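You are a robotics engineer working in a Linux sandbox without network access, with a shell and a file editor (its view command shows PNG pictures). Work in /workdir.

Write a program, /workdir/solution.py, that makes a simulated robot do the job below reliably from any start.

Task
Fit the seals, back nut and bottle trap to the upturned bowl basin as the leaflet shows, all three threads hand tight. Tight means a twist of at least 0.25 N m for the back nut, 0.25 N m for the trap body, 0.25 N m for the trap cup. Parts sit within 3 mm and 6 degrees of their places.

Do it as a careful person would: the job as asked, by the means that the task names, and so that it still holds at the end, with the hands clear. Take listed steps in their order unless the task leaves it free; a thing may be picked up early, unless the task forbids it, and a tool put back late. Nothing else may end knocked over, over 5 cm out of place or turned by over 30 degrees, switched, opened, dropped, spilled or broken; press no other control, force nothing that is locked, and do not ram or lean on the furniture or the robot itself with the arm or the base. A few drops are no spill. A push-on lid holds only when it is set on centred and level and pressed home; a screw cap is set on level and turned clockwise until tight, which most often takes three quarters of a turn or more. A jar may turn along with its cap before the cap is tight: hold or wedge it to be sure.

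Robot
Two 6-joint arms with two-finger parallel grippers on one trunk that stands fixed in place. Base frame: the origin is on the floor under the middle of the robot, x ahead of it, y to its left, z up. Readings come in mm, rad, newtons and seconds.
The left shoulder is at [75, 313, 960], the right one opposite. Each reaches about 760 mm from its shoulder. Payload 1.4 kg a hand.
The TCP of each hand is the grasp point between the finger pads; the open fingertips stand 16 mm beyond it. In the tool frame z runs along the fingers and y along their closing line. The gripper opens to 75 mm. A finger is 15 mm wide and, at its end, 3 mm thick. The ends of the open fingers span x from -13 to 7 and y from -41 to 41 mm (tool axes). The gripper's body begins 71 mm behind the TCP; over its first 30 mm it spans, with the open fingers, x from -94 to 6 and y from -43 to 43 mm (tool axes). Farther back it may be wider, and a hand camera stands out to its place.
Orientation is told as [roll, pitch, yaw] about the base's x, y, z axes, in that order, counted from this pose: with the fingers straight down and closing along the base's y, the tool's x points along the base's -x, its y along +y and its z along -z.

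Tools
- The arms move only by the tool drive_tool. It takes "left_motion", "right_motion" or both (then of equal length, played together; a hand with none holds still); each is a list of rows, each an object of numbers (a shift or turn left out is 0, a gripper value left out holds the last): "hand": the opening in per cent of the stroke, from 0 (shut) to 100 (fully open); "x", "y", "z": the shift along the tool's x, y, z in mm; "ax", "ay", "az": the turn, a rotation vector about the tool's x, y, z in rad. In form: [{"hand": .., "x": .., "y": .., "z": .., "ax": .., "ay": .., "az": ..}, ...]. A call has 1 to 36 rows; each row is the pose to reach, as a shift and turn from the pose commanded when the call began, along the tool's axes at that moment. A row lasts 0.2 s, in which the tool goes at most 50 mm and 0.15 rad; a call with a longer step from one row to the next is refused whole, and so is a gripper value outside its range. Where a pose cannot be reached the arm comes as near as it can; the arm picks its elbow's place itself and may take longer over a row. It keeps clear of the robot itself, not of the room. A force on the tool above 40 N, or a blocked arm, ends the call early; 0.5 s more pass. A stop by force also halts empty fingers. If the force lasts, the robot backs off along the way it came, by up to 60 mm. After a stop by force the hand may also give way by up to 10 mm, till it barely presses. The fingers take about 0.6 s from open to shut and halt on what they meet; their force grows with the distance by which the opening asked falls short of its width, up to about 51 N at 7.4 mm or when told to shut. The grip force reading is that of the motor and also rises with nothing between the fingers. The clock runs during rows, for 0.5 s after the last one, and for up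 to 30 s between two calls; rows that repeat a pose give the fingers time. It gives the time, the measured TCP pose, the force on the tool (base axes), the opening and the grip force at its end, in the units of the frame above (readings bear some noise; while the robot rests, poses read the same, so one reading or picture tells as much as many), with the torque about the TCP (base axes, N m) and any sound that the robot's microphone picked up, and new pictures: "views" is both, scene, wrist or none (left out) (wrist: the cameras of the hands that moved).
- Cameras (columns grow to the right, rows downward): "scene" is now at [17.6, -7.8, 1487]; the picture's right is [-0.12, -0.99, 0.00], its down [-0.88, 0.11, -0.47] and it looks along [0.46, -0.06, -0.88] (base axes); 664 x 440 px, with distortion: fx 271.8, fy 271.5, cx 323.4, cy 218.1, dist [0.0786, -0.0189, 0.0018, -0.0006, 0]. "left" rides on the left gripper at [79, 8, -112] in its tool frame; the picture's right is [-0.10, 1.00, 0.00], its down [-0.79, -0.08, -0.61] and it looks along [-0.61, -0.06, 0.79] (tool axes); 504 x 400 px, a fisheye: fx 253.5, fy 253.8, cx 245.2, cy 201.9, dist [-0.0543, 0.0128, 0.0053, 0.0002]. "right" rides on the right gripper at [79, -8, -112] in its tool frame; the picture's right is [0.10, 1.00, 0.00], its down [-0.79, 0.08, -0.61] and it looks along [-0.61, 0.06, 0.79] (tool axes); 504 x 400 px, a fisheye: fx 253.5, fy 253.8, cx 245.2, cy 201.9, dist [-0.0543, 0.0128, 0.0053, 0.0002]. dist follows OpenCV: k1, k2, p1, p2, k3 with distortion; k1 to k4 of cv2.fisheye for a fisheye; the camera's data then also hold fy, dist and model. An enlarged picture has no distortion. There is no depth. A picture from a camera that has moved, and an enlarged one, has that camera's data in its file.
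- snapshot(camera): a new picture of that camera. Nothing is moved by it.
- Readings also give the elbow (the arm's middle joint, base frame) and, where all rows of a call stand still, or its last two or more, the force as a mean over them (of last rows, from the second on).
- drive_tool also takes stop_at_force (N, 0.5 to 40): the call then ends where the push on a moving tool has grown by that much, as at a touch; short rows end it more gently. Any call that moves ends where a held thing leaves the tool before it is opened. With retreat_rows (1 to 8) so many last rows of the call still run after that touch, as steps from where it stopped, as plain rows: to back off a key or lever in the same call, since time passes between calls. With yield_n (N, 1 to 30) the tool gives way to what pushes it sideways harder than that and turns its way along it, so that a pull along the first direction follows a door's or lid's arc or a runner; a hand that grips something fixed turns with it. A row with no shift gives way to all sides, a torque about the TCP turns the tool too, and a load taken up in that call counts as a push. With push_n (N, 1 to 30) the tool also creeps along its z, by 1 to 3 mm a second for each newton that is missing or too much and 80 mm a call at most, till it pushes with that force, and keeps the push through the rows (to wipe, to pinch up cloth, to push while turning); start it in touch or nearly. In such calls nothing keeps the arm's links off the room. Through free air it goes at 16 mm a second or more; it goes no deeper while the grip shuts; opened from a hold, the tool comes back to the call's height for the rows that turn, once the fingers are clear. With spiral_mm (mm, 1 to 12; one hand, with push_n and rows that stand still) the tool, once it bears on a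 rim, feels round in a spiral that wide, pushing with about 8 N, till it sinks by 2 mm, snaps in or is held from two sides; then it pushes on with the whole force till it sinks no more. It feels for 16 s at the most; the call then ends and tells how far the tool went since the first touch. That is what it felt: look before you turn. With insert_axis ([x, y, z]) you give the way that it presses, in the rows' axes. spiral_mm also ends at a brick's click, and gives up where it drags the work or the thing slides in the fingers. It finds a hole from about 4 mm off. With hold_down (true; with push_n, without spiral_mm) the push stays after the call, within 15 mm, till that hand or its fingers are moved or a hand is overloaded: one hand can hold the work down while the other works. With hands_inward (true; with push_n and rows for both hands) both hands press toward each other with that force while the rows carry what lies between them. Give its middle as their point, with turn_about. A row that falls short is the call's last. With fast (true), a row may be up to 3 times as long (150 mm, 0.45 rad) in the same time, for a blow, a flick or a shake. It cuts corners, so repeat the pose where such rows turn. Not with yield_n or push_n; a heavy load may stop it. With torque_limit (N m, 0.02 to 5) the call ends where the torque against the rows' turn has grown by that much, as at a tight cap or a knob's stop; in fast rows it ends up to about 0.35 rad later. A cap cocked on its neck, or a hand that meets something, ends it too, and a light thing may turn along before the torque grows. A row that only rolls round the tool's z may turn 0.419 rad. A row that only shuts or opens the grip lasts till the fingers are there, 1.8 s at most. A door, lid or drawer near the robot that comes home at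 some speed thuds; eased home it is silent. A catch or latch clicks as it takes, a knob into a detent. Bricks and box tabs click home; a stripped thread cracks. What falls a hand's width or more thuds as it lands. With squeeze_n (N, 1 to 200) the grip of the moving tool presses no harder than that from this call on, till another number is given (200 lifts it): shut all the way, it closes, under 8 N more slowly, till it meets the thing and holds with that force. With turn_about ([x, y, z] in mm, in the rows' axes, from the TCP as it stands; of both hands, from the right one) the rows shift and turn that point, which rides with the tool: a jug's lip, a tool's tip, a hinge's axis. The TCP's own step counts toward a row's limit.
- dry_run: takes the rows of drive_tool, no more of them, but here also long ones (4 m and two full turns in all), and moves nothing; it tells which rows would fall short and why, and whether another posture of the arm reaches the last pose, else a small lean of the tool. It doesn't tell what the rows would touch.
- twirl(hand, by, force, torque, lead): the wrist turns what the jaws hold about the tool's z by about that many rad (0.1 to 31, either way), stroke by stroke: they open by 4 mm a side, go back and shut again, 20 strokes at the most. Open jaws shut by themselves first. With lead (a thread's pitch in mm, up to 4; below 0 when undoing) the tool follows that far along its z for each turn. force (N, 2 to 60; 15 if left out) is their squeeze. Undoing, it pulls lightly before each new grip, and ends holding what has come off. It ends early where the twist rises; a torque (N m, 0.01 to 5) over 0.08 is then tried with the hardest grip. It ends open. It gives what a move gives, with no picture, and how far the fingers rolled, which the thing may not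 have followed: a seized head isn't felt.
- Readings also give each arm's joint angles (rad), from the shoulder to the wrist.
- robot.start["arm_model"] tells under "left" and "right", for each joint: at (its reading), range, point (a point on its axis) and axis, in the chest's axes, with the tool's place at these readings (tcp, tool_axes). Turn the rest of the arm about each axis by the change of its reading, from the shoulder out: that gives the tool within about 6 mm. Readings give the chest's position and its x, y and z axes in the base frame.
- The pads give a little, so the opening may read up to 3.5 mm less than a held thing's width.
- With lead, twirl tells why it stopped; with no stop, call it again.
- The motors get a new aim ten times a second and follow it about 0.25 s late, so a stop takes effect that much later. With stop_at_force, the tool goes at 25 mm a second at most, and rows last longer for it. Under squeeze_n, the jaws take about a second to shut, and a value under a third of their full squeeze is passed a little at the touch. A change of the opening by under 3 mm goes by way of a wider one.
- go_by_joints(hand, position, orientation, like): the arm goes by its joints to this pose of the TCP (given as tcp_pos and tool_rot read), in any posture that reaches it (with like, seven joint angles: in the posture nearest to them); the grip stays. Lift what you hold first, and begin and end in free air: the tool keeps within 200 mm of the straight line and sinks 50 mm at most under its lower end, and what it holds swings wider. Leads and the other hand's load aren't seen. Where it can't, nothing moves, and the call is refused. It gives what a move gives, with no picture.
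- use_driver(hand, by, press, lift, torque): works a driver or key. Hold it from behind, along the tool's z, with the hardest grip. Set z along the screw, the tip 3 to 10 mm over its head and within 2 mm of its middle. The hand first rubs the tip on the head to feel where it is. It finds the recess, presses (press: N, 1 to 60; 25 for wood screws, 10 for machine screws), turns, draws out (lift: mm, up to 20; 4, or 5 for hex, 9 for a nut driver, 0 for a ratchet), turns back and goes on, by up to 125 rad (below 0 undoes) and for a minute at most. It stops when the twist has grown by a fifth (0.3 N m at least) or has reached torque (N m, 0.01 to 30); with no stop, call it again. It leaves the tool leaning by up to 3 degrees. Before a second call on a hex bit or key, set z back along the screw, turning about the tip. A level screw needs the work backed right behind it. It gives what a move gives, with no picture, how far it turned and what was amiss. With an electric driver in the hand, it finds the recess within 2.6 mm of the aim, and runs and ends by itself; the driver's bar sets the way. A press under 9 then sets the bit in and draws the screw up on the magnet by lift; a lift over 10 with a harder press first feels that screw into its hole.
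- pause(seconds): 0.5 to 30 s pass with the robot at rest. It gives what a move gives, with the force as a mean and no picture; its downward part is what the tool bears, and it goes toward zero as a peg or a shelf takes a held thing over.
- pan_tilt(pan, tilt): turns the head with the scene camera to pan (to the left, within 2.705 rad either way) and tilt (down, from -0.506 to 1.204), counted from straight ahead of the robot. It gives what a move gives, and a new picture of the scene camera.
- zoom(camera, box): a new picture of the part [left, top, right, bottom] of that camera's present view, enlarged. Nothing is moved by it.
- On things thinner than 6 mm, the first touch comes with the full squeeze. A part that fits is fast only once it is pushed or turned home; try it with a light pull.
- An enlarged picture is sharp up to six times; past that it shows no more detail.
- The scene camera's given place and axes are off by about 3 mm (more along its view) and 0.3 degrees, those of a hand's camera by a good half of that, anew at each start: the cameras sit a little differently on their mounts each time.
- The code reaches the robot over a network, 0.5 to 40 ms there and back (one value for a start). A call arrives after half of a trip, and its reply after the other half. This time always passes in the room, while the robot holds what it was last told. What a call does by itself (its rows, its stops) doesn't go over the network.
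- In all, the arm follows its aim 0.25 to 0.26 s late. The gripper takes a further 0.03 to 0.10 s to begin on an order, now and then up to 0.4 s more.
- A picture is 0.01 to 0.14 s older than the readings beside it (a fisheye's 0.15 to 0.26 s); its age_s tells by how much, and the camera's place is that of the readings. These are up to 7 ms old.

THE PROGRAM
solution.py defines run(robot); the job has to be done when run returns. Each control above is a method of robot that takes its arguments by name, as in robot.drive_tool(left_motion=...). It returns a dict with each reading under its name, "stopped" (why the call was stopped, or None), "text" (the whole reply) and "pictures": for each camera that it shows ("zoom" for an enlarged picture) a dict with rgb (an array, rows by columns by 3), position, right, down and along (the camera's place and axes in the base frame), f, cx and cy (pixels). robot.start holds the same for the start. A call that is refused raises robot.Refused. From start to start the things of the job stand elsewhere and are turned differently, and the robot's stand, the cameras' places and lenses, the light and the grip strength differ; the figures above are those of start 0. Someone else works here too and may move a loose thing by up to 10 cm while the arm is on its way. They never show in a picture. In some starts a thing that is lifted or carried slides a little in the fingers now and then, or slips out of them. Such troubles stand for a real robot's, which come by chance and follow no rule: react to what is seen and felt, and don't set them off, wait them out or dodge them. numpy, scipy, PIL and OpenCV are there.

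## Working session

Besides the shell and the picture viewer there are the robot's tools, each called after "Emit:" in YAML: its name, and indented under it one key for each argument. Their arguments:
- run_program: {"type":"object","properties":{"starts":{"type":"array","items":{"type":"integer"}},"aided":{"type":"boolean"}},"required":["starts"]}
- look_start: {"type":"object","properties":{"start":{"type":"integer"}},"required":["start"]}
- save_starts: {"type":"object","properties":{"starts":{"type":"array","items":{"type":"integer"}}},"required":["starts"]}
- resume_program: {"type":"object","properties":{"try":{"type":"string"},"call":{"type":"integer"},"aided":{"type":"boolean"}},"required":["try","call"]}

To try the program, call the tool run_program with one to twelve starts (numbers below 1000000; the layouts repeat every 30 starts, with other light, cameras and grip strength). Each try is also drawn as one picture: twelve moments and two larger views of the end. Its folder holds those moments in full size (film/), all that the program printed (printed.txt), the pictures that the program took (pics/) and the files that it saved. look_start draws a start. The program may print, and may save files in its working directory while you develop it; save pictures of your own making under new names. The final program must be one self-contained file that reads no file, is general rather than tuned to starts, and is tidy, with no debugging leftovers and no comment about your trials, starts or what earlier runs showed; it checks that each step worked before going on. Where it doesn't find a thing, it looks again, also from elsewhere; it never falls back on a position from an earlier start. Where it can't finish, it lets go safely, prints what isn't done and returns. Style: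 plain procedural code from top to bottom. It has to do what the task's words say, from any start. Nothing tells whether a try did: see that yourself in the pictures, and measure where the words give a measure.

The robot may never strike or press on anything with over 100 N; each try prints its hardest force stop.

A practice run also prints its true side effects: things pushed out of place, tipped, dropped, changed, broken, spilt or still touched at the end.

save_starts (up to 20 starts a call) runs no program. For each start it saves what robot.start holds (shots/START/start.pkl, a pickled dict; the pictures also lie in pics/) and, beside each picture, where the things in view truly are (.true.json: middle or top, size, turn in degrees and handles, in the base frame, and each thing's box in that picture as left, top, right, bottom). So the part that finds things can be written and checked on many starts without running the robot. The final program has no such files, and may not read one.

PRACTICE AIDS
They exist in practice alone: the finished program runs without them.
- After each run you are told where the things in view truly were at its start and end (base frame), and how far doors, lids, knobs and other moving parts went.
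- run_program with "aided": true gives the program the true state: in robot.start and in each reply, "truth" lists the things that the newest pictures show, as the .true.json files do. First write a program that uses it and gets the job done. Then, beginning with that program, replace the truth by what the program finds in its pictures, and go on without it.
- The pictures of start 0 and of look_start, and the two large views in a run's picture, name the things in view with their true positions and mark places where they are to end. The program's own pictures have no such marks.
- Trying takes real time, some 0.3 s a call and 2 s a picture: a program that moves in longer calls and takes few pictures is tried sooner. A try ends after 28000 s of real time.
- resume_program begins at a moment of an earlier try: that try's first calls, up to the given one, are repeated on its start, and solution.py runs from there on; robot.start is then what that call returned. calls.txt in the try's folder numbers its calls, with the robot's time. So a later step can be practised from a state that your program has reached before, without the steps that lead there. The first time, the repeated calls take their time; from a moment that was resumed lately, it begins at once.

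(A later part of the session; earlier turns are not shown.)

```bash
cd /workdir/dev && cat p5_motion.py p6_survey.py
```

```text
# ---------------------------------------------------------------- moving an arm

# The play between each motor and its link, and the lead of the aim that takes it up.
PLAY = np.array([0.14, 0.0, 0.0, 0.05, 0.14, 0.12]) * DEG
PLAY_LEAD = np.array([0.15, 1.0, 1.0, 0.8, 0.45, 0.5]) * DEG
FRICTION_LAG = np.array([[-0.38, -1.3, -1.05, -0.8, -0.7, -0.65], [0.38, 1.25, 0.8, 0.8, 0.7, 0.65]]) * DEG
STIFFNESS = np.array([80.0, 80.0, 80.0, 10.0, 10.0, 10.0])
# Doubts about an arm: joint zeros, joint sag per N m, the foot's place.
ARM_DOUBT = np.r_[np.array([1.0, 1.5, 1.8, 2.0, 1.4, 1.8, 0, 0.15, 0.5, 1.0, 0.7, 0]) * DEG, 5, 5, 6]


def new_arm(robot, hand):
    """All that is known of one arm; terms correct its readings and are learnt as it looks."""
    rotation = Rotation.from_euler("xyz", robot.start[hand + "_tool_rot"]).as_matrix() @ FINGERS_DOWN
    tool = frame(robot.start[hand + "_tcp_pos"], rotation)
    lens = robot.start["pictures"][hand]
    joints = joints_for(hand, tool)[0]
    arm = {"robot": robot, "hand": hand, "lens": lens, "mount": inverse(tool) @ camera_pose(lens),
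           "aim": joints, "read": joints, "slack": np.zeros(6), "lag": FRICTION_LAG.copy(),
           "terms": np.zeros(15), "doubt": np.diag(ARM_DOUBT ** 2), "idle twists": [0.15],
           "calibrated": False, "parked": True, "load": None, "hold": None}
    take_readings(arm, robot.start)
    return arm


def take_readings(arm, reply):
    read = np.delete(np.array(reply[arm["hand"] + "_joint angles"], float), 2)
    if arm["hand"] == "left":
        read = read * [-1, 1, 1, 1, -1, -1] + [0, 0, 0, 0, math.pi, 0]
    arm["slack"] = -PLAY * np.clip((arm["aim"] - read) / PLAY_LEAD, -1, 1)
    arm["read"], arm["opening"] = read, reply[arm["hand"] + "_gripper_width"]
    arm["reply"] = reply


def bend(arm, joints, terms):
    """How far the joints truly stand from their readings."""
    return terms[:6] + terms[6:12] * (weight_torques(*chain(arm["hand"], joints)) - MEAN_TORQUES)


def joints_now(arm, terms=None):
    return arm["read"] + arm["slack"] + bend(arm, arm["read"], arm["terms"] if terms is None else terms)


def tool_now(arm, terms=None):
    terms = arm["terms"] if terms is None else terms
    return frame(terms[12:15]) @ chain(arm["hand"], joints_now(arm, terms))[0]


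def camera_now(arm, terms=None):
    return tool_now(arm, terms) @ arm["mount"]


def joints_at(arm, pose):
    return joints_for(arm["hand"], frame(-arm["terms"][12:15]) @ pose)[0]


def anchor_aim(arm):
    """Give the arm an absolute aim where it stands, as rows only count from the last one."""
    tool = chain(arm["hand"], arm["read"])[0]
    angles = Rotation.from_matrix(tool[:3, :3] @ FINGERS_DOWN).as_euler("xyz")
    arm["aim"] = arm["read"]
    with contextlib.suppress(arm["robot"].Refused):
        take_readings(arm, arm["robot"].go_by_joints(hand=arm["hand"], position=tool[:3, 3].tolist(),
                                                     orientation=angles.tolist(),
                                                     like=list(arm["reply"][arm["hand"] + "_joint angles"])))


def send(arm, aims, grip=None, **options):
    """Play a list of joint aims as rows; gives True if a torque limit ended them, and raises at any other stop."""
    poses, last = [], arm["aim"]
    for aim in aims:
        step = gap(chain(arm["hand"], last)[0], chain(arm["hand"], aim)[0])
        count = int(max(length(step[:3]) / 42, length(step[3:]) / 0.13, abs(aim - last).max() / 0.2)) + 1
        poses += list(np.linspace(last, np.clip(aim, JOINT_LOW, JOINT_HIGH), count + 1)[1:])
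        last = aim
    for first in range(0, len(poses), 36):
        back, rows = inverse(chain(arm["hand"], arm["aim"])[0]), []
        for aim in poses[first:first + 36]:
            step = gap(np.eye(4), back @ chain(arm["hand"], aim)[0])
            rows.append(dict(zip(("x", "y", "z", "ax", "ay", "az"), step.tolist())))
            if grip is not None:
                rows[-1]["hand"] = min(100.0, grip / 0.75)
        reply = arm["robot"].drive_tool(**{arm["hand"] + "_motion": rows}, **options)
        arm["aim"] = aim
        take_readings(arm, reply)
        if reply["stopped"]:
            say('STOP', reply["stopped"])
            anchor_aim(arm)
            if "torque_limit" in options and "torque" in reply["stopped"]:
                return True
            raise RuntimeError(reply["stopped"])
    return False


def resting(arm, aim, place):
    """The aim taken back so near to the joints' place that friction holds them still."""
    middle = place + arm["lag"].mean(0)
    return np.clip(aim, middle + 0.4 * FRICTION_LAG[0], middle + 0.4 * FRICTION_LAG[1])


def push_lead(arm, joints, force):
    """The lead of the aim that makes the fingertips press down with a force (N)."""
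    tool, points, axes = chain(arm["hand"], joints)
    return (np.cross(apply(tool, (0, 0, 10)) - points, -UP * force / 1000) * axes).sum(1) / STIFFNESS


def drive(arm, path, grip=None, hold=2, free=True, press=0.0, **options):
    """Run through true joint angles, leading each joint by the lag that its friction causes.

    A free move ends at rest, and learns the lags from where it ends.
    """
    place, aims, ways = joints_now(arm), [], np.zeros(6)
    still = resting(arm, arm["aim"], arm["read"])
    for joints in path:
        moving = abs(joints - place) > 0.12 * DEG
        ways = np.where(moving, np.sign(joints - place), ways)
        lead = np.where(ways > 0, arm["lag"][1], arm["lag"][0])
        if not aims:
            aims.append(np.where(moving, arm["read"] + lead, still))
        place = np.where(moving, joints, place)
        motors = np.where(ways != 0, place - bend(arm, place, arm["terms"]) + ways * PLAY, arm["read"])
        aims.append(np.where(ways != 0, motors + lead, still) + push_lead(arm, place, press))
    stopped = send(arm, aims + aims[-1:] * hold + [resting(arm, aims[-1], motors)] * free, grip, **options)
    if free:
        arm["lag"] += 0.2 * np.clip(place - joints_now(arm), -0.6 * DEG, 0.6 * DEG) * [ways < 0, ways > 0]
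        arm["lag"] = np.clip(arm["lag"], FRICTION_LAG[0] * [[1.5], [-0.45]], FRICTION_LAG[1] * [[-0.45], [1.5]])
    return stopped


def relax(arm):
    """Take the strain out of an arm, so that it stays put when it lets go."""
    send(arm, [resting(arm, arm["aim"], arm["read"])] * 2)


def line(arm, end, pace=25.0, start=None):
    """Joint angles along the straight line to a tool pose, at most pace (mm) apart."""
    start = tool_now(arm) if start is None else start
    step = gap(start, end)
    count = int(max(length(step[:3]) / pace, length(step[3:]) / (0.005 * pace))) + 1
    return [joints_at(arm, nudged(start, step * share)) for share in np.linspace(0, 1, count + 1)[1:]]


def settle(arm, pose, tolerance=0.7, point=(0, 0, 8)):
    """Edge a point of the tool onto its place in a pose by short pulses, mostly of the wrist."""
    weights = np.array([1, 1, 0.5, 30, 30, 15])
    reluctance = np.diag([400, 170, 130, 25, 25, 60])
    least = np.array([0.15, 0.07, 0.07, 0.06, 0.06, 0.25]) * DEG
    extra = np.zeros((2, 6))
    for _ in range(10):
        now = tool_now(arm)
        miss = gap(now @ frame(point), pose @ frame(point)) * weights
        _, points, axes = chain(arm["hand"], joints_now(arm))
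        slopes = np.c_[np.cross(axes, apply(now, point) - points), axes].T * weights[:, None]
        used = np.ones(6, bool)
        for _ in range(3):
            step = np.linalg.lstsq(np.vstack([slopes * used, reluctance]), np.r_[miss, np.zeros(6)], rcond=None)[0]
            used &= abs(step) > least
        if not used.any() or max(length(miss[:3]), length(miss[3:])) < tolerance:
            break
        step, side, before = step * used, np.array([step < 0, step > 0]) & used, joints_now(arm)
        motors = arm["read"] + (arm["slack"] + step + np.sign(step) * PLAY) * used
        aim = np.where(used, motors + ((arm["lag"] + extra) * side).sum(0), arm["aim"])
        send(arm, [aim] * (2 if abs(step).max() < 0.25 * DEG else 3) + [resting(arm, aim, motors)])
        share = (joints_now(arm) - before) / np.where(used, step, 1)
        extra += side * np.sign(step) * np.select([share < 0.4, share > 1.5], [0.15 * DEG, -0.15 * DEG])


def hand_picture(arm, middle, radius):
    """An enlarged picture of a place from the hand camera, which it shows where it is believed to be."""
    camera = camera_now(arm)
    placed = {"position": camera[:3, 3], "right": camera[:3, 0], "down": camera[:3, 1], "along": camera[:3, 2]}
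    lens = {**arm["lens"], **placed}
    half = lens["f"] * math.atan(radius / length(middle - camera[:3, 3]))
    size = np.array(lens["rgb"].shape[1::-1])
    centre = np.clip(project(lens, middle), half, size - half)
    reply = arm["robot"].zoom(camera=arm["hand"], box=np.r_[centre - half, centre + half].tolist())
    return {**reply["pictures"]["zoom"], **placed}


def learn(arm, seen, firmness, anchor, noise):
    """Correct an arm's terms by the sight of a level thing known to stand within noise (mm, by axis) of anchor.

    Gives the thing's pose as the corrected arm sees it.
    """
    local = inverse(camera_now(arm)) @ seen

    def error(terms):
        pose = camera_now(arm, terms) @ local
        return np.r_[pose[:3, 3] - anchor, -pose[1, 2], pose[0, 2]]

    blur = np.linalg.inv(firmness + np.diag([0.01, 0.01, 0.01, 30, 30, 30]))[:5, :5]
    blur += np.diag([*noise, 0.3 * DEG, 0.3 * DEG]) ** 2
    miss = error(arm["terms"])
    slopes = np.array([error(arm["terms"] + 1e-4 * row) - miss for row in np.eye(15)]).T / 1e-4
    gain = arm["doubt"] @ slopes.T @ np.linalg.inv(slopes @ arm["doubt"] @ slopes.T + blur)
    arm["terms"] = arm["terms"] - gain @ miss
    arm["doubt"] = arm["doubt"] - gain @ slopes @ arm["doubt"]
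    return camera_now(arm) @ local


# ---------------------------------------------------------------- surveying the table

ORDER = ["thick seal", "slip washer", "back nut", "stepped washer", "trap body", "dip tube", "cup seal", "trap cup"]
WASHERS = ["slip washer", "stepped washer", "cup seal"]
BOARD_TOP, RIB_TOP = 9.0, 15.0
ROUGH_TABLE_HEIGHT = 730.0


def least_match(name):
    """The share of its edges that a part on the table shows at the least; the cup mirrors the table."""
    return 0.42 if name == "trap cup" else 0.55


def on_level(picture, pixels, height):
    """Where the rays through pixels meet the level plane at a height."""
    camera = camera_pose(picture)
    slopes = (np.asarray(pixels, float) - [picture["cx"], picture["cy"]]) / picture["f"]
    rays = slopes @ camera[:3, :2].T + camera[:3, 2]
    return camera[:3, 3] + rays * (height - camera[2, 3]) / np.minimum(rays[..., 2:], -0.05)


def disc(radius):
    return cv2.getStructuringElement(cv2.MORPH_ELLIPSE, (2 * int(radius) + 1,) * 2)


def opened(mask, radius):
    """The mask without whatever is too narrow for a disc."""
    return cv2.morphologyEx(mask, cv2.MORPH_OPEN, disc(radius))


def largest_patch(mask):
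    _, labels, sizes, _ = cv2.connectedComponentsWithStats(np.uint8(mask))
    return np.uint8(labels == 1 + sizes[1:, cv2.CC_STAT_AREA].argmax())


def head_view(robot, pan):
    """An undistorted picture from the head, with masks of the bare table and of large and small things on it."""
    picture = robot.pan_tilt(pan=pan, tilt=1.0)["pictures"]["scene"]
    lens = np.array([[picture["f"], 0, picture["cx"]], [0, picture["fy"], picture["cy"]], [0, 0, 1]])
    rgb = cv2.GaussianBlur(cv2.undistort(picture["rgb"], lens, np.array(picture["dist"], float)), (0, 0), 0.7)
    colour = np.log(rgb + 15.0)
    green = colour[..., 1] - colour[..., 0]
    table = np.uint8(green > np.percentile(green, [45, 92]) @ [0.55, 0.45])
    outline = cv2.convexHull(cv2.findNonZero(largest_patch(opened(table, 2))))
    top = cv2.fillConvexPoly(np.zeros_like(table), outline, 1)
    even = abs(colour - np.log(cv2.medianBlur(rgb, 35) + 15.0)).max(2) < 0.25
    bare = largest_patch(opened(top & table & even, 1))
    per_mm = picture["f"] / (picture["position"][2] - ROUGH_TABLE_HEIGHT)
    large = opened(top & opened(1 - bare, 55 * per_mm), 30 * per_mm)
    small = cv2.erode(top, disc(3)) & (1 - bare) & (1 - cv2.dilate(large, disc(18 * per_mm)))
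    return {**picture, "rgb": rgb, "per_mm": per_mm, "bare": bare, "large": large, "small": small}


def bare_share(view, middle, radius):
    """How much of a level circle on the table is seen to be bare."""
    angles = np.linspace(0, 2 * math.pi, 24, endpoint=False)
    pixels = project(view, middle + radius * np.c_[np.cos(angles), np.sin(angles), 0 * angles])
    columns, rows = np.clip(np.round(pixels), 0, np.array(view["bare"].shape[::-1]) - 1).astype(int).T
    return view["bare"][rows, columns].mean()


def peaks(field, least, apart):
    """Pixels of the highest places in a field, some way apart."""
    field, found = field.copy(), []
    while field.max() > least and len(found) < 40:
        found.append(cv2.minMaxLoc(field)[3])
        cv2.circle(field, found[-1], int(apart), 0, -1)
    return found


def head_picture(robot, view, middle, radius):
    half = view["f"] * radius / length(middle - view["position"])
    centre = np.clip(project(view, middle), half, np.array(view["bare"].shape[::-1]) - half)
    return robot.zoom(camera="scene", box=np.r_[centre - half, centre + half].tolist())["pictures"]["zoom"]


def cropped(picture, middle, radius):
    """The piece of a picture about a place, or None if it doesn't show all of it."""
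    half = picture["f"] * radius / ((middle - picture["position"]) @ picture["along"])
    left, top, right, bottom = (np.tile(project(picture, middle), 2) + [-half, -half, half, half]).astype(int)
    if min(left, top) < 0 or bottom > picture["rgb"].shape[0] or right > picture["rgb"].shape[1]:
        return None
    return {**picture, "rgb": picture["rgb"][top:bottom, left:right], "cx": picture["cx"] - left, "cy": picture["cy"] - top}


def stack_group(world):
    return BASIN + [(SHAPES[name], pose) for name, pose in world["fitted"].items()]


def find_basin(robot, world, view):
    """The basin is a wide round thing with bare table about it; its size tells the table's height."""
    middles = peaks(cv2.distanceTransform(view["large"], cv2.DIST_L2, 5), 50 * view["per_mm"], 90 * view["per_mm"])
    guesses = [on_level(view, pixel, ROUGH_TABLE_HEIGHT + 25) - UP * 25 for pixel in middles]
    for guess in sorted(guesses, key=lambda place: -bare_share(view, place, 155))[:4]:
        picture = head_picture(robot, view, guess + UP * 40, 160)
        seen, quality, _ = locate(picture, stack_group(world), frame(guess), 70, 0.3 * DEG)
        note('basin',pic=picture,seen=seen,q=quality)
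        if quality > 0.45:
            return frame(seen[:3, 3])
    return None


def fit_standing(view, picture, name, middle, table):
    """The likeliest place of a part near the line of sight through middle, and how sure it is."""
    shape = SHAPES[name]
    group, half, spin = [(shape, frame())], UP * shape["height"] / 2, 30 * DEG if shape["flats"] else 0.0
    level = table + RIB_TOP * (name in WASHERS)

    def standing(point):
        return on_level(picture, project(picture, point), level + half[2]) - half

    guess = frame(standing(middle))
    edges = contour(picture, group, guess)
    if len(edges) < 25:
        return 0.0, guess
    trial = search(picture, edges, guess, 32, 0.0, spin, depths=False)[0]
    trial[:3, 3] = standing(trial[:3, 3] + half)
    seen, quality, _ = refine(picture, group, trial, trial, np.array([9, 9, 1, 0.005, 0.005, spin + 0.001]), ())
    if name not in WASHERS:
        quality *= min(1.0, 0.35 + bare_share(view, seen[:3, 3], 45))
    elif bare_share(view, seen[:3, 3], 38) > 0.6:
        level = table
    return quality, frame(standing(seen[:3, 3] + half), turn(z=heading(seen)))


def try_shapes(robot, view, table, fits):
    """Add to each part's list of fits how well its shape matches each small thing in a view."""
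    pictures, thickness = [], cv2.GaussianBlur(np.float32(view["small"]), (0, 0), 16 * view["per_mm"])
    for spot in peaks(thickness, 0.25, 42 * view["per_mm"]):
        middle = on_level(view, spot, table + 15)
        if min(length(middle - foot) for foot in ARM_FOOT.values()) > 850:
            continue
        picture = next(filter(None, (cropped(picture, middle, 72) for picture in pictures)), None)
        if picture is None:
            pictures.append(head_picture(robot, view, middle, 170))
            picture = cropped(pictures[-1], middle, 72) or pictures[-1]
        for name in fits:
            fits[name].append(fit_standing(view, picture, name, middle, table))


def share_out(fits):
    """The best fit for each part, with no two parts in one place."""
    shares = []
    for order in (list(fits), list(fits)[::-1]):
        taken = {}
        for name in order:
            free = [fit for fit in fits[name] if fit[0] > 0.4
                    and all(length(gap(fit[1], other[1])[:2]) > 36 for other in taken.values())]
            if free:
                taken[name] = max(free, key=lambda fit: fit[0])
        shares.append(taken)
    return max(shares, key=lambda taken: sum(fit[0] for fit in taken.values()))


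def map_fixtures(world, view):
    """Cover the robot's own plate, the foot of the leaflet and the washers' board with upright cylinders."""
    table = world["basin"][2, 3]
    rows = [(100.0, y, 55.0, 900.0) for y in np.arange(-360, 361, 60)]
    pixels = np.argwhere(view["large"])[:, ::-1]
    beyond = on_level(view, pixels, table + 25) - apply(world["basin"], UP * 25)
    pixels = pixels[(length(beyond) > 165) & (length(beyond) < 450) & (beyond[:, 0] > -100)]
    for column in np.unique(pixels[:, 0])[::8]:
        foot = on_level(view, (column, pixels[pixels[:, 0] == column, 1].max()), table)
        rows.append((*(foot + 30 * unit((foot - view["position"]) * [1, 1, 0]))[:2], 30.0, table + 270))
    world["fixtures"] = np.array(rows)
    row = np.array([world["loose"][name][:2, 3] for name in WASHERS
                    if name in world["loose"] and world["loose"][name][2, 3] > table + BOARD_TOP])
    if len(row) == len(WASHERS):
        along = np.linalg.svd(row - row.mean(0))[2]
        world["ribs"] = math.atan2(along[0, 1], along[0, 0])
        world["board"] = np.array([(*(row.mean(0) + [u, v] @ along), 20.0, table + BOARD_TOP)
                                   for u in np.linspace(-102, 102, 9) for v in (-25, 25)])


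def survey(robot, world, pans):
    """Find the basin and the loose parts with the head, turning it through pans until all are clearly seen."""
    fits, basin = {name: [] for name in ORDER if name not in world["fitted"]}, None
    for pan in pans:
        view = head_view(robot, pan)
        if basin is None:
            basin = find_basin(robot, world, view)
            if basin is None:
                continue
            world["basin"], world["view"] = basin, view
        try_shapes(robot, view, basin[2, 3], fits)
        found = share_out(fits)
        world["loose"] = {name: fit[1] for name, fit in found.items()}
        map_fixtures(world, world["view"])
        note('view', view=view, found=found)
        say('survey', pan, basin[:3, 3], [(name[:7], fit[1][:3, 3].round(), round(float(fit[0]), 2)) for name, fit in found.items()])
        if all(name in found and found[name][0] > least_match(name) for name in fits):
            break
    if basin is None:
        raise RuntimeError("the basin is nowhere to be seen")
```

```bash
cd /workdir/dev && cat p7_plan.py
```

```text
# ---------------------------------------------------------------- choosing grips

# Width between the fingers, and the height of the fingertips over the part's underside.
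GRIPS = {"thick seal": (57, 1.0), "slip washer": (57, -3.0), "back nut": (51, 3.5), "stepped washer": (41, 4.5),
         "trap body": (46, 53.5), "dip tube": (29, 47.0), "cup seal": (55, -3.0), "trap cup": (57, 28.0)}
# Heights over the table: of a part's underside at the mouth that it has to pass and where it comes to rest,
# and the lowest that the fingertips may go there.
FITS = {"thick seal": (114, 74, 75.5), "slip washer": (114, 83, 85), "back nut": (114, 94, 88),
        "stepped washer": (114, 107, 114), "trap body": (118, 113.2, 0), "dip tube": (172, 136.3, 174),
        "cup seal": (172, 155.7, 157.5), "trap cup": (172, 166, 0)}
THREADED = ["back nut", "trap body", "trap cup"]
PITCH, THREAD_LENGTH = 2.3, 6.9
OPEN = 75.0
BEARINGS = np.arange(-150, 151, 10) * DEG
POSTURES = [(hand, tilt) for hand in ARM_FOOT for tilt in np.arange(17.5, 63, 2.5) * DEG]


def tool_for(point, bearing, tilt):
    """The tool pose whose fingertips reach down to a point, closing level about its vertical."""
    rotation = turn(z=bearing) @ turn(y=-tilt) @ FINGERS_DOWN
    beyond = 6.5 * max(0.0, 1 - abs(tilt) / (45 * DEG)) * turn(z=bearing)[:, 0]
    return frame(np.asarray(point) - rotation @ [7, 0, 16] - beyond, rotation)


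def hand_balls(hand, opening=OPEN):
    """Balls (x, y, z, radius) that cover a hand, in tool axes."""
    balls = [(86, 9 if hand == "left" else -9, -122, 20), (45, 0, -125, 20), (-44, 0, -130, 36), (-44, 0, -170, 40)]
    balls += [(x, y, -86, 17) for x in (-80, -44, -8) for y in (-42, 0, 42)]
    for z in (16, 3, -10, -27, -44, -62):
        back, thick = (np.interp(z, FINGER[:, 0], FINGER[:, column]) for column in (1, 2))
        balls += [(x, side * (opening / 2 + thick), z, 0) for x in (7, (7 + back) / 2, back) for side in (-1, 1)]
    return np.array(balls, float)


def stack_top(world):
    return max([TAIL_TOP] + [pose[2, 3] + SHAPES[name]["height"] for name, pose in world["fitted"].items()])


def on_ribs(world, name):
    return name in world["loose"] and world["loose"][name][2, 3] > world["basin"][2, 3] + BOARD_TOP


def posts(world, without=()):
    """Upright cylinders (x, y, radius, top) that cover what stands on the table."""
    x, y, z = world["basin"][:3, 3]
    rows = [(x, y, r, z + top) for r, top in ((118, 27), (109, 45), (96, 58), (76, 62))]
    if "stack" not in without:
        rows.append((x, y, 44, z + stack_top(world)))
    if not any(on_ribs(world, name) for name in without):
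        rows += list(world["board"])
    for name, pose in world["loose"].items():
        if name not in without:
            radius = 40 if name == "trap body" else SHAPES[name]["radius"]
            rows.append((pose[0, 3], pose[1, 3], radius, pose[2, 3] + SHAPES[name]["height"]))
    return np.vstack([rows, world["fixtures"]])


def clearance(world, hand, joints, balls, cylinders):
    """The least distance from an arm to the cylinders, or from more than its fingers to the table."""
    tool, points, _ = chain(hand, joints)
    links = np.vstack([np.linspace(points[2], points[3], 5), points[4]])
    middles, radii = np.vstack([apply(tool, balls[:, :3]), links]), np.append(balls[:, 3], [42] * 6)
    aside = length(middles[:, None, :2] - cylinders[:, :2]) - cylinders[:, 2]
    above = middles[:, 2:] - cylinders[:, 3]
    apart = np.hypot(np.maximum(aside, 0), np.maximum(above, 0)) + np.minimum(np.maximum(aside, above), 0)
    return min((apart - radii[:, None]).min(), (middles[:, 2] - radii - world["basin"][2, 3] + 6)[radii > 0].min())


def ease(world, hand, points, bearing, tilt, balls, cylinders, ample=35.0):
    """How well an arm can hold its fingertips at these points: 1 with ample room (mm), 0 at its limits."""
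    worst = 1.0
    for point in points:
        joints, room = joints_for(hand, tool_for(point, bearing, tilt))
        if room < -4:
            return -1.0
        worst = min(worst, (room - 3) / ample, (clearance(world, hand, joints, balls, cylinders) - 4) / 22)
    return min(worst, worst * (1 - 0.15 * abs(joints[5]) - 0.15 * abs(joints[4] - math.pi / 2)))


def easiest(world, postures, points, without, bearings=BEARINGS, worths=1.0):
    """For each hand and tilt, the best ease of holding the fingertips at the points, and its bearing."""
    balls, cylinders, found = {hand: hand_balls(hand) for hand in ARM_FOOT}, posts(world, without), {}
    for hand, tilt in postures:
        eases = np.array([ease(world, hand, points, bearing, tilt, balls[hand], cylinders) for bearing in bearings])
        found[hand, tilt] = max(zip(np.minimum(eases, eases * worths), bearings))
    return found


def pick_height(world, name):
    return GRIPS[name][1] if on_ribs(world, name) else max(1.0, GRIPS[name][1])


def ways_to_take(world, name, postures):
    """The nut is taken by its flats, and a washer between the ribs that it lies on."""
    place = world["loose"][name]
    points = [place[:3, 3] + UP * height for height in (pick_height(world, name), SHAPES[name]["height"] + 35)]
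    if on_ribs(world, name):
        return easiest(world, postures, points, [name], world["ribs"] + np.add.outer(np.arange(0, 360, 90), [35, 45, 55]).ravel() * DEG)
    if SHAPES[name]["flats"]:
        bearings = heading(place) + np.add.outer(np.arange(30, 360, 60), [-16, -8, 0, 8, 16]).ravel() * DEG
        return easiest(world, postures, points, [name], bearings, np.tile([0.4, 0.7, 1, 0.7, 0.4], 6))
    return easiest(world, postures, points, [name])


def ways_to_fit(world, name):
    heights = max(FITS[name][0], stack_top(world)) + 20, FITS[name][1] + 4
    points = [apply(world["basin"], UP * (height + GRIPS[name][1])) for height in heights]
    return {posture: way for posture, way in easiest(world, POSTURES, points, [name, "stack"]).items() if way[0] > 0}


def plan_move(world, name, fitting, busy=None):
    """The best way to take a part straight to the stack: ease, hand, tilt and both bearings."""
    plans = [(min(taking, fitting[hand, tilt][0]), hand, tilt, bearing, fitting[hand, tilt][1])
             for (hand, tilt), (taking, bearing) in ways_to_take(world, name, fitting).items()]
    return max(plans, default=(-1.0, None, 0.0, 0.0, 0.0),
               key=lambda plan: min(plan[0], 0.8) * (1 - 0.8 * abs(plan[2] - 30 * DEG) + 0.08 * (plan[1] == busy)))


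def free_spots(world, name, near):
    """Places on the bare table with room for a part, the nearest first."""
    cylinders, view = posts(world, [name]), world["view"]
    spots = [np.array([x, y, world["basin"][2, 3]]) for x in range(240, 760, 35) for y in range(-630, 631, 35)]
    spots = [spot for spot in spots if (length(cylinders[:, :2] - spot[:2]) - cylinders[:, 2]).min() > 50
             and min(bare_share(view, spot, radius) for radius in (20, 55)) > 0.9]
    return sorted(spots, key=lambda spot: length(spot - near))


def way_to_set_down(world, name, posture, spot):
    return easiest(world, [posture], [spot + UP * (GRIPS[name][1] + up) for up in (1, 40)], [name])[posture]


def plan_relay(world, name, fitting):
    """Where to set a part down on the way, so that it can be taken again in a grip that reaches the stack.

    Gives the hand, tilt and bearing to take it by, the spot, and the bearing there.
    """
    takes = ways_to_take(world, name, POSTURES)
    posture = max(takes, key=lambda posture: min(takes[posture][0], 0.8) * (1 - 0.8 * abs(posture[1] - 30 * DEG)))
    plans, few = [], dict(list(fitting.items())[::2])
    for spot in free_spots(world, name, world["basin"][:3, 3] - [60, 0, 0]) if takes[posture][0] > -0.15 else ():
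        setting, bearing = way_to_set_down(world, name, posture, spot)
        if setting > min(0.1, takes[posture][0]):
            there = {**world, "loose": {**world["loose"], name: frame(spot, turn(z=bearing + 30 * DEG))}}
            plans.append((min(plan_move(there, name, few)[0], setting + 0.3), -len(plans), spot, bearing))
            if plans[-1][0] > 0.7 or len(plans) > 50:
                break
    if not plans or max(plans)[0] <= 0:
        raise RuntimeError("neither arm can bring it to the basin")
    return (*posture, takes[posture][1], *max(plans)[2:])


def plan_strokes(world, name, busy):
    """The best way to turn a part on the stack: hand, tilt, and the bearings where a stroke begins and ends."""
    point = apply(world["basin"], UP * (world["fitted"][name][2, 3] + GRIPS[name][1] - 3))
    cylinders, plans = posts(world, [name, "stack"]), []
    for hand, tilt in POSTURES[::2]:
        balls = hand_balls(hand)
        eases = [ease(world, hand, [point], bearing, tilt, balls, cylinders, 70.0) for bearing in BEARINGS]
        for steps in (6, 12) if SHAPES[name]["flats"] else (4, 6, 9, 12):
            plans += [(min(0.6, *eases[index:index + steps + 1]) * (1 + 0.04 * steps - 0.3 * tilt + 0.1 * (hand == busy)),
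                       hand, tilt, BEARINGS[index + steps], BEARINGS[index]) for index in range(len(BEARINGS) - steps)]
    if max(plans)[0] <= 0:
        raise RuntimeError("neither arm can turn it")
    return max(plans)[1:]
```

```bash
cd /workdir/dev && cat p8_job.py
```

```text
# ---------------------------------------------------------------- looking with a hand

def fingers(arm):
    return [({"tint": "plain", "opening": arm["opening"]}, tool_now(arm))]


def stack_things(world, stack):
    return [(shape, stack @ placing) for shape, placing in stack_group(world)]


def see_stack(arm, world, picture, guess, spread, blockers=()):
    """The basin's pose as this arm sees it, and its firmness."""
    for width in (spread, max(18, spread + 10)):
        seen, quality, firmness = locate(picture, stack_group(world), guess, width, width * 0.25 * DEG,
                                         fingers(arm) + list(blockers), 4 * DEG)
        note('stack', arm, pic=picture, seen=seen, guess=guess, q=quality, F=firmness, fitted=dict(world['fitted']), blockers=[b[1] for b in blockers])
        say('  stack', gap(guess, seen)[:3], np.degrees(gap(guess, seen)[3:]), quality)
        if quality > 0.45:
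            return seen, firmness
    raise RuntimeError("the basin isn't where it stood")


def see_load(arm, picture, blockers=()):
    """Renew where the held part sits in the hand."""
    shape, tool, best = SHAPES[arm["load"]], tool_now(arm), (None, 0.35)
    for spread, slant, spin in ((4, 4 * DEG, 4 * DEG), (12, 16 * DEG, 30 * DEG)):
        seen, quality, _ = locate(picture, [(shape, frame())], tool @ arm["hold"], spread, slant,
                                  fingers(arm) + list(blockers), spin if shape["flats"] else 0.0)
        note('held', arm, name=arm["load"], pic=picture, seen=seen, guess=tool @ arm["hold"], q=quality)
        say('  held', gap(arm["hold"], inverse(tool) @ seen)[:3], np.degrees(gap(arm["hold"], inverse(tool) @ seen)[3:]), quality, arm['opening'])
        if quality > best[1] + 0.05:
            best = seen, quality
        if best[1] > 0.66:
            break
    if best[0] is None or not grips(arm, arm["load"]):
        raise RuntimeError("it doesn't sit in the hand as it did")
    arm["hold"] = inverse(tool) @ best[0]


def see_load_and_stack(arm, world, stack, spread):
    """Look at the held part and the stack in one picture; gives the stack's pose and its firmness."""
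    shape, part = SHAPES[arm["load"]], tool_now(arm) @ arm["hold"]
    middle = min(load_height(arm, stack), stack_top(world)) - 10 + shape["height"] / 3
    picture = hand_picture(arm, apply(stack, UP * middle), 58 + shape["height"] / 3)
    seen, firmness = see_stack(arm, world, picture, stack, spread, [(shape, part)])
    see_load(arm, picture, stack_things(world, seen))
    return seen, firmness


def see_fitted(arm, world, name, placing, stack, spread):
    """Look for a part near a placing on the stack; gives the stack's pose, the part's placing and how sure that is."""
    shape = SHAPES[name]
    under = {"fitted": {other: pose for other, pose in world["fitted"].items() if other != name}}
    picture = hand_picture(arm, apply(stack, UP * (placing[2, 3] + shape["height"] / 3 - 8)),
                           52 + shape["height"] / 3 + spread)
    stack = see_stack(arm, under, picture, stack, spread, [(shape, stack @ placing)])[0]
    blockers, doubt = fingers(arm) + stack_things(under, stack), np.array([0.3, 0.3, 5, 0.005, 0.005, 0.2])
    fits = [refine(picture, [(shape, frame())], stack @ raised(placing, up) @ frame(rotation=turn(z=spin)),
                   stack @ placing, doubt, blockers)
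            for up in (-3, 0, 3) for spin in (np.arange(-30, 30, 12) * DEG if shape["flats"] else [0.0])]
    seen, sureness, _ = max(fits, key=lambda fit: fit[1])
    note('fitted', arm, name=name, pic=picture, seen=seen, stack=stack, q=sureness, fitted=under['fitted'])
    say('  fitted', name, (inverse(stack) @ seen)[:3, 3], np.degrees(heading(seen)), sureness, truth(name))
    return stack, frame((inverse(stack) @ seen)[:3, 3], turn(z=heading(inverse(stack) @ seen))), sureness


def calibrate(arm, world):
    """Learn where a hand's camera sits from the sight of its fingers, and how the arm errs from views of the basin."""
    top = apply(world["basin"], UP * stack_top(world))
    balls, cylinders = hand_balls(arm["hand"]), posts(world)
    for back in range(0, 300, 40):
        views = [(top + UP * 60 - turn(z=bearing)[:, 0] * back, bearing, tilt)
                 for bearing in np.arange(-90, 91, 10) * DEG for tilt in np.arange(15, 60, 10) * DEG]
        views = [view for view in views if ease(world, arm["hand"], view[:1], *view[1:], balls, cylinders) > 0.1]
        if len(views) > 5:
            break
    else:
        raise RuntimeError("the hand can't get a view of the basin")
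    for index, spread in ((len(views) // 2, 24), (len(views) // 6, 12), (-1 - len(views) // 6, 10)):
        travel(arm, world, tool_for(*views[index]))
        if index == len(views) // 2:
            tool = tool_now(arm)
            seen, quality, _ = locate(hand_picture(arm, apply(tool, (0, 0, -3)), 56),
                                      [(finger_pair(arm["opening"]), frame())], tool, 7, 0.1 * DEG)
            say('  fingers', (inverse(tool) @ seen)[:3, 3], quality)
            if quality > 0.7:
                arm["mount"] = frame(-(inverse(tool) @ seen)[:3, 3]) @ arm["mount"]
        picture = hand_picture(arm, top - UP * 25, 65 + spread + back / 4)
        learn(arm, *see_stack(arm, world, picture, world["basin"], spread), world["basin"][:3, 3], (1, 1, 1))
    arm["calibrated"] = True


# ---------------------------------------------------------------- handling a part

PARKED = {"left": ((230, 500, 990), 30 * DEG), "right": ((230, -500, 990), -30 * DEG)}


def travel(arm, world, goal):
    """Go to a tool pose: straight up, across by the joints at the lowest clear height, straight down."""
    start, balls = tool_now(arm), hand_balls(arm["hand"], arm["opening"]) + [0, 0, 0, 1]
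    cylinders = np.vstack([posts(world), (0, 0, 2000, world["basin"][2, 3] + 50)])
    if arm["load"]:
        balls = np.vstack([balls, np.r_[apply(arm["hold"], UP * 20), 36]])
    routes = []
    for height in min(start[2, 3], goal[2, 3]) + np.arange(0, 300, 20):
        first, last = (raised(pose, max(0.0, height - pose[2, 3])) for pose in (start, goal))
        ends = joints_at(arm, first), joints_at(arm, last)
        across = np.linspace(*ends, int(max(abs(ends[1] - ends[0]) / [0.07, 0.07, 0.09, 0.12, 0.12, 0.12])) + 2)
        room = min(clearance(world, arm["hand"], joints, balls, cylinders) for joints in across)
        routes.append((room, line(arm, first, 20) + [ends[0], *across, ends[1]] + line(arm, goal, 15, last)))
        if room > 25:
            break
    arm["parked"] = False
    say('  travel', arm['hand'], goal[:3, 3], len(routes), max(route[0] for route in routes))
    drive(arm, max(routes, key=lambda route: route[0])[1])


def park(arm, world):
    if not arm["parked"]:
        travel(arm, world, tool_for(*PARKED[arm["hand"]], 0.0))
        arm["parked"] = True


def busy_hand(arms):
    return next((hand for hand, arm in arms.items() if not arm["parked"]), None)


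def take_over(arms, world, hand):
    """Give the table to one arm."""
    if busy_hand(arms) not in (None, hand):
        park(arms[busy_hand(arms)], world)
    if not arms[hand]["calibrated"]:
        calibrate(arms[hand], world)
    return arms[hand]


def grips(arm, name):
    return -5 < arm["opening"] - GRIPS[name][0] < 8


def shut(arm, name, force):
    send(arm, [arm["aim"]] * 4, grip=0.0, squeeze_n=force)
    say('  grip', arm['opening'], arm['reply'][arm['hand'] + '_finger_force'])
    if not grips(arm, name):
        raise RuntimeError("the fingers missed it")


def let_go(arm):
    """Take the strain out of the arm, so that it stays put, and open the fingers."""
    send(arm, [resting(arm, arm["aim"], arm["read"])] * 2)
    send(arm, [arm["aim"]] * 4, grip=OPEN)
    arm["load"] = None


def grasp(arm, name, place, goal):
    """Go down to a tool pose, take the part that lies at place and lift it."""
    drive(arm, line(arm, goal, 5))
    settle(arm, goal, 1.0)
    shut(arm, name, 35)
    tool = tool_now(arm)
    arm["load"] = name
    arm["hold"] = inverse(tool) @ place @ frame(rotation=turn(z=heading(tool) + 30 * DEG - heading(place)))
    arm["hold"][1, 3] = 0
    drive(arm, line(arm, raised(tool, 30), 8))
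    see_load(arm, hand_picture(arm, apply(tool_now(arm) @ arm["hold"], UP * SHAPES[name]["height"] / 2), 50))


def pick(arm, world, name, tilt, bearing):
    """Close in on a loose part by sight and take it."""
    shape, place, tips = SHAPES[name], world["loose"][name], pick_height(world, name)
    travel(arm, world, tool_for(place[:3, 3] + UP * (shape["height"] + 30), bearing, tilt))
    for spread in (16, 6):
        picture = hand_picture(arm, apply(place, UP * shape["height"] / 2),
                               shape["radius"] + shape["height"] / 3 + spread + 8)
        seen, quality, firmness = locate(picture, [(shape, frame())], place, spread, 1.5 * DEG, fingers(arm),
                                         16 * DEG if shape["flats"] else 0.0)
        note('part', arm, name=name, pic=picture, seen=seen, guess=place, q=quality, F=firmness)
        say('  part', name, gap(place, seen)[:3], np.degrees(gap(place, seen)[3:]), quality, truth(name))
        if quality < least_match(name):
            raise RuntimeError("it isn't where it lay")
        if shape["flats"]:
            bearing += wrapped(heading(seen) - heading(place), 60 * DEG)
        place = learn(arm, seen, firmness, world["loose"][name][:3, 3], (8, 8, 2.5))
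        if spread > 6:
            nearer = tool_for(place[:3, 3] + UP * (max(tips, shape["height"] - 10) + 14), bearing, tilt)
            drive(arm, line(arm, nearer, 8))
    del world["loose"][name]
    grasp(arm, name, place, tool_for(place[:3, 3] + UP * tips, bearing, tilt))


def load_height(arm, base):
    return (inverse(base) @ tool_now(arm) @ arm["hold"])[2, 3]


def carrying_pose(arm, base, height, tilt, bearing):
    """The tool pose that puts the held part on the axis of a base pose, with its underside at a height."""
    rotation = tool_for(np.zeros(3), bearing, tilt)[:3, :3]
    rotation = turn(*np.cross(rotation @ arm["hold"][:3, 2], base[:3, 2])) @ rotation
    return frame(apply(base, UP * height) - rotation @ arm["hold"][:3, 3], rotation)


def sink(arm, base, floor, limit):
    """Lower the held part to a height over a base pose, pressing up to limit (N) where it sticks."""
    rotation, press = tool_now(arm)[:3, :3], 0.0
    for _ in range(20):
        before = load_height(arm, base)
        if before < floor + 1 or press > limit:
            break
        step = min(before - floor, 4 if press else 12)
        goal = frame(apply(tool_now(arm), arm["hold"][:3, 3]) - UP * step - rotation @ arm["hold"][:3, 3], rotation)
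        drive(arm, line(arm, goal, 3), free=False, press=press)
        say('    sink', press, before, load_height(arm, base))
        press = 0.0 if before - load_height(arm, base) > 0.45 * step else press + 1.0


def set_down(arm, world, spot, tilt, bearing):
    """Stand the held part on a free spot of the table."""
    name = arm["load"]
    travel(arm, world, carrying_pose(arm, frame(spot), 18, tilt, bearing))
    sink(arm, frame(spot), -8, 1.0)
    part = tool_now(arm) @ arm["hold"]
    let_go(arm)
    world["loose"][name] = frame([*part[:2, 3], spot[2]], turn(z=heading(part)))
    say('  set down', spot, part[:3, 3], truth(name))


def shoulder_arc(arm, joints, depths):
    """Joint angles that lower the hand by these depths with the shoulder alone."""
    reach = length(chain(arm["hand"], joints)[0][:2, 3] - ARM_FOOT[arm["hand"]][:2]) - SHOULDER
    return joints + np.outer(depths, [0, 1 / reach, 0, 0, 0, 0])


def line_up(arm, world, stack, aside, tilt, bearing):
    """Bring the held part by sight onto the shoulder's arc through the stack's mouth; gives the stack's pose."""
    mouth = FITS[arm["load"]][0]
    for attempt in range(6):
        stack = see_load_and_stack(arm, world, stack, 4)[0]
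        hover = np.clip(load_height(arm, stack) - mouth, 2.5, 5.0)
        entry = frame(turn(z=bearing)[:, 0] * aside) @ carrying_pose(arm, stack, mouth, tilt, bearing)
        goal = frame(arm["terms"][12:15]) @ chain(arm["hand"], shoulder_arc(arm, joints_at(arm, entry), [-hover])[0])[0]
        miss = gap(tool_now(arm) @ arm["hold"], goal @ arm["hold"])
        say('  miss', miss[:3], np.degrees(miss[3:]), hover)
        if length(miss[:3] * [1, 1, 0.3]) < 0.5 + 0.12 * attempt and length(miss[3:5]) < 1.5 * DEG:
            break
        settle(arm, goal, 0.4, arm["hold"][:3, 3])
    return stack


def put_on(arm, world, tilt, bearing):
    """Thread the held part onto the stack and let it go once it is seen to be down."""
    name, top = arm["load"], stack_top(world)
    mouth, rest, lowest = FITS[name]
    travel(arm, world, carrying_pose(arm, world["basin"], top + 18, tilt, bearing))
    stack = learn(arm, *see_load_and_stack(arm, world, world["basin"], 9), world["basin"][:3, 3], (1.2, 1.2, 1.2))
    above, near = (carrying_pose(arm, stack, height, tilt, bearing) for height in (top + 10, mouth + 4))
    drive(arm, line(arm, above, 5) + line(arm, near, 5, above))
    settle(arm, near, 0.6, arm["hold"][:3, 3])
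    entered = False
    for aside in (0, 0, 0.9, -0.9, 1.6, -1.6):
        if not entered:
            stack = line_up(arm, world, stack, aside, tilt, bearing)
            say('  truth', truth(name))
            drive(arm, shoulder_arc(arm, joints_now(arm), [2, 4, 6, 8]), free=False)
        floor = max(rest - 1.5, lowest - apply(inverse(arm["hold"]), (7, 0, 16))[2])
        sink(arm, stack, floor, 5.0 if entered else 3.0)
        stack = see_load_and_stack(arm, world, stack, 5)[0]
        placing = inverse(stack) @ tool_now(arm) @ arm["hold"]
        say('  put', placing[:3, 3], np.degrees(lean(placing)), floor, truth(name))
        entered = placing[2, 3] < mouth - 2.2 and length(placing[:2, 3]) < 3
        if entered and placing[2, 3] < max(rest, floor) + 2.5 and lean(placing) < 5 * DEG:
            let_go(arm)
            world["let go"] = name
            return
        goal = carrying_pose(arm, stack, placing[2, 3] + 1 if entered else mouth + 4, tilt, bearing)
        drive(arm, line(arm, goal, 3), free=not entered)
    raise RuntimeError("it won't go onto the stack")


def hover_over_stack(arm, world, tilt, bearing, height):
    travel(arm, world, tool_for(apply(world["basin"], UP * (height + 22)), bearing, tilt))


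def check_seat(arm, world, name, tilt, bearing):
    """Look whether a part that was let go over the stack sits in its place, and put it on anew if it hangs there."""
    shape, (mouth, rest, _) = SHAPES[name], FITS[name]
    hover_over_stack(arm, world, tilt, bearing, max(stack_top(world), rest + shape["height"]))
    stack, placing, sureness = see_fitted(arm, world, name, frame(UP * rest), world["basin"], 8)
    if sureness > 0.5 and abs(placing[2, 3] - rest) < 2.5:
        placing[2, 3] = rest
        world["fitted"][name] = placing
        return True
    guess = stack @ frame(UP * (mouth + rest) / 2)
    picture = hand_picture(arm, apply(guess, UP * shape["height"] / 2), 65 + shape["height"] / 3)
    seen, quality, _ = locate(picture, [(shape, frame())], guess, (mouth - rest) / 2 + 6, 24 * DEG,
                              fingers(arm) + stack_things(world, stack), 30 * DEG if shape["flats"] else 0.0)
    note('part', arm, name=name, pic=picture, seen=seen, guess=guess, q=quality)
    say('  hanging', (inverse(stack) @ seen)[:3, 3], np.degrees(lean(seen)), quality)
    world["let go"] = None
    if quality < 0.5:
        raise RuntimeError("it isn't on the stack")
    tips = max(seen[2, 3] + GRIPS[name][1], stack[2, 3] + FITS[name][2])
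    grasp(arm, name, seen, tool_for([*seen[:2, 3], tips], bearing, tilt))
    put_on(arm, world, tilt, bearing)
    return False


def fit(arms, world, name):
    """Bring a part to its seat on the stack, by way of the table if no one grip reaches both places."""
    fitting = ways_to_fit(world, name)
    if not fitting:
        raise RuntimeError("neither arm reaches the top of the basin")
    if world["let go"] == name:
        (hand, tilt), (_, onto) = max(fitting.items(), key=lambda way: way[1][0])
        arm = take_over(arms, world, hand)
    elif name not in world["loose"]:
        raise RuntimeError("it is nowhere to be seen")
    else:
        if plan_move(world, name, fitting)[0] < 0.2:
            hand, tilt, bearing, spot, onto = plan_relay(world, name, fitting)
            say('# relay', name, hand, np.degrees([tilt, bearing, onto]), spot)
            arm = take_over(arms, world, hand)
            pick(arm, world, name, tilt, bearing)
            set_down(arm, world, spot, tilt, onto)
        easy, hand, tilt, bearing, onto = plan_move(world, name, fitting, busy_hand(arms))
        say('#', name, easy, hand, np.degrees([tilt, bearing, onto]))
        if easy < -0.15:
            raise RuntimeError("neither arm can bring it to the basin")
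        arm = take_over(arms, world, hand)
        pick(arm, world, name, tilt, bearing)
        put_on(arm, world, tilt, onto)
    if not any(check_seat(arm, world, name, tilt, onto) for _ in range(3)):
        raise RuntimeError("it won't stay in its seat")


# ---------------------------------------------------------------- turning a thread

TIGHT_TWIST = 0.42


def turn_held(arm, centre, angle, press, **options):
    """Screw a gripped part clockwise about its axis, which passes centre (tool axes); gives the twist (N m) at the end."""
    start = tool_now(arm)
    angles = np.linspace(0, angle, int(angle / (5 * DEG)) + 2)[1:]
    path = [raised(spun(start, apply(start, centre), -turned), -PITCH * turned / (2 * math.pi)) for turned in angles]
    if drive(arm, [joints_at(arm, pose) for pose in path], free=False, press=press, **options):
        return math.inf
    return arm["reply"][arm["hand"] + "_ft_torque"][2]


def stroke(arm, centre, last, slack, press):
    """Turn a gripped part to the bearing last: by slack in one go, then in small steps. Gives True once it is tight."""
    angle = min(slack, wrapped(heading(tool_now(arm)) - last))
    if angle > 8 * DEG:
        twist = turn_held(arm, centre, angle, press, torque_limit=0.6)
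        say('   turn', np.degrees(angle), twist)
        arm["idle twists"].append(min(twist, 0.4))
    twists = []
    while wrapped(heading(tool_now(arm)) - last) > 5 * DEG and len(twists) < 30:
        twists.append(turn_held(arm, centre, 6 * DEG, press) - np.median(arm["idle twists"]))
        say('   step', np.degrees(heading(tool_now(arm))), twists[-1], np.median(arm["idle twists"]), truth(None))
        if twists[-1] > TIGHT_TWIST or (len(twists) > 3 and min(twists[-4:]) > 0.75 * TIGHT_TWIST):
            return True
    return False


def tighten(arms, world, name):
    """Screw a part down stroke by stroke until the twist rises, and see that it has come down all the way."""
    hand, tilt, first, last = plan_strokes(world, name, busy_hand(arms))
    say('# strokes', name, hand, np.degrees([tilt, first, last]))
    arm, placing, home = take_over(arms, world, hand), world["fitted"][name], FITS[name][1] - THREAD_LENGTH
    hover_over_stack(arm, world, tilt, first, stack_top(world))
    stack, turned, press, tight = world["basin"], 0.0, 1.0, False
    for count in range(70):
        if count < 2 or count % 4 == 1 or tight:
            stack, seen, sureness = see_fitted(arm, world, name, placing, stack, 4 if count else 8)
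            if sureness > 0.5:
                press = 2.5 if seen[2, 3] > FITS[name][1] - turned * PITCH / (2 * math.pi) + 1.2 else 1.0
                placing = world["fitted"][name] = frame(UP * seen[2, 3], seen[:3, :3])
            if tight:
                break
        point = apply(stack, UP * (placing[2, 3] + GRIPS[name][1]))
        if count:
            settle(arm, tool_for(point, begin, tilt), 1.5)
            shut(arm, name, 60)
            before, centre = heading(tool_now(arm)), apply(inverse(tool_now(arm)), point) * [1, 0, 1]
            slack = min(THREAD_LENGTH * 2 * math.pi / PITCH - turned, (placing[2, 3] - home) * 2 * math.pi / PITCH)
            tight = stroke(arm, centre, last, slack - 70 * DEG, press)
            after = heading(tool_now(arm))
            turned += wrapped(before - after)
            height = max(home, placing[2, 3] - wrapped(before - after) * PITCH / (2 * math.pi))
            placing = world["fitted"][name] = frame(UP * height, turn(z=after + 30 * DEG - heading(stack)))
            say('   stroke', count, np.degrees([before, after, turned]), height, truth(name))
            let_go(arm)
        begin = first
        if SHAPES[name]["flats"]:
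            begin += wrapped(heading(stack @ placing) + 50 * DEG - first, 60 * DEG) - 20 * DEG
        if turned > 1.7 * THREAD_LENGTH * 2 * math.pi / PITCH:
            break
        if not count:
            above = tool_for(apply(stack, UP * (stack_top(world) + 15)), begin, tilt)
            drive(arm, line(arm, above, 8) + line(arm, tool_for(point, begin, tilt), 8, above))
        elif not tight:
            bearings = np.linspace(after, begin, int(abs(begin - after) / (6.5 * DEG)) + 2)[1:]
            drive(arm, [joints_at(arm, tool_for(point, bearing, tilt)) for bearing in bearings])
    if not tight:
        raise RuntimeError("it turns without getting tight")
    if placing[2, 3] > home + 1.8:
        raise RuntimeError("it is stuck before it is down")
    placing[2, 3] = home


# ---------------------------------------------------------------- the job

PANS = [(-0.1, 0.25, -0.45), (0.1, -0.35, 0.45), (-0.25, 0.3, -0.6), (0.0, 0.5, -0.5), (-0.15, 0.2, -0.4)]


def withdraw(arms, world):
    """Stand down whatever a hand holds, open the fingers and take the arms away from the table."""
    for arm in arms.values():
        if arm["load"] and grips(arm, arm["load"]):
            tool = tool_now(arm)
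            tilt = math.atan2(-(tool @ arm["hold"])[:3, 2] @ tool[:3, 0], -(tool @ arm["hold"])[:3, 2] @ tool[:3, 2])
            for spot in free_spots(world, arm["load"], tool[:3, 3] - [80, 0, 0]):
                easy, bearing = way_to_set_down(world, arm["load"], (arm["hand"], tilt), spot)
                if easy > 0.3:
                    set_down(arm, world, spot, tilt, bearing)
                    break
        if not arm["parked"]:
            let_go(arm)
            park(arm, world)


def run(robot):
    arms = {hand: new_arm(robot, hand) for hand in ARM_FOOT}
    world = {"fitted": {}, "loose": {}, "ribs": 0.0, "board": np.zeros((0, 4)), "let go": None}
    steps = [(work, name) for name in ORDER for work in (fit, tighten) if work is fit or name in THREADED]
    failures, surveyed = 0, False
    note('start', None, arms=arms, world=world)
    for arm in arms.values():
        with contextlib.suppress(RuntimeError):
            anchor_aim(arm)
            drive(arm, line(arm, tool_for(*PARKED[arm["hand"]], 0.0), 45), grip=OPEN)
    while steps and failures < len(PANS):
        work, name = steps[0]
        try:
            if failures or not surveyed:
                withdraw(arms, world)
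                survey(robot, world, PANS[failures])
                surveyed = True
            work(arms, world, name)
            steps, failures = steps[1:], 0
            say('## done', work.__name__, name, truth(name))
        except (RuntimeError, robot.Refused) as trouble:
            print(f"Trying to {work.__name__} the {name}: {trouble}.")
            say('## FAILED', work.__name__, name, trouble)
            failures += 1
    for _ in range(3):
        with contextlib.suppress(RuntimeError, robot.Refused):
            withdraw(arms, world)
    if steps:
        print("Not done: " + ", ".join(f"{work.__name__} the {name}" for work, name in steps) + ".")
    else:
        print("All parts are seen in their seats, and all three threads were felt to be tight.")
```

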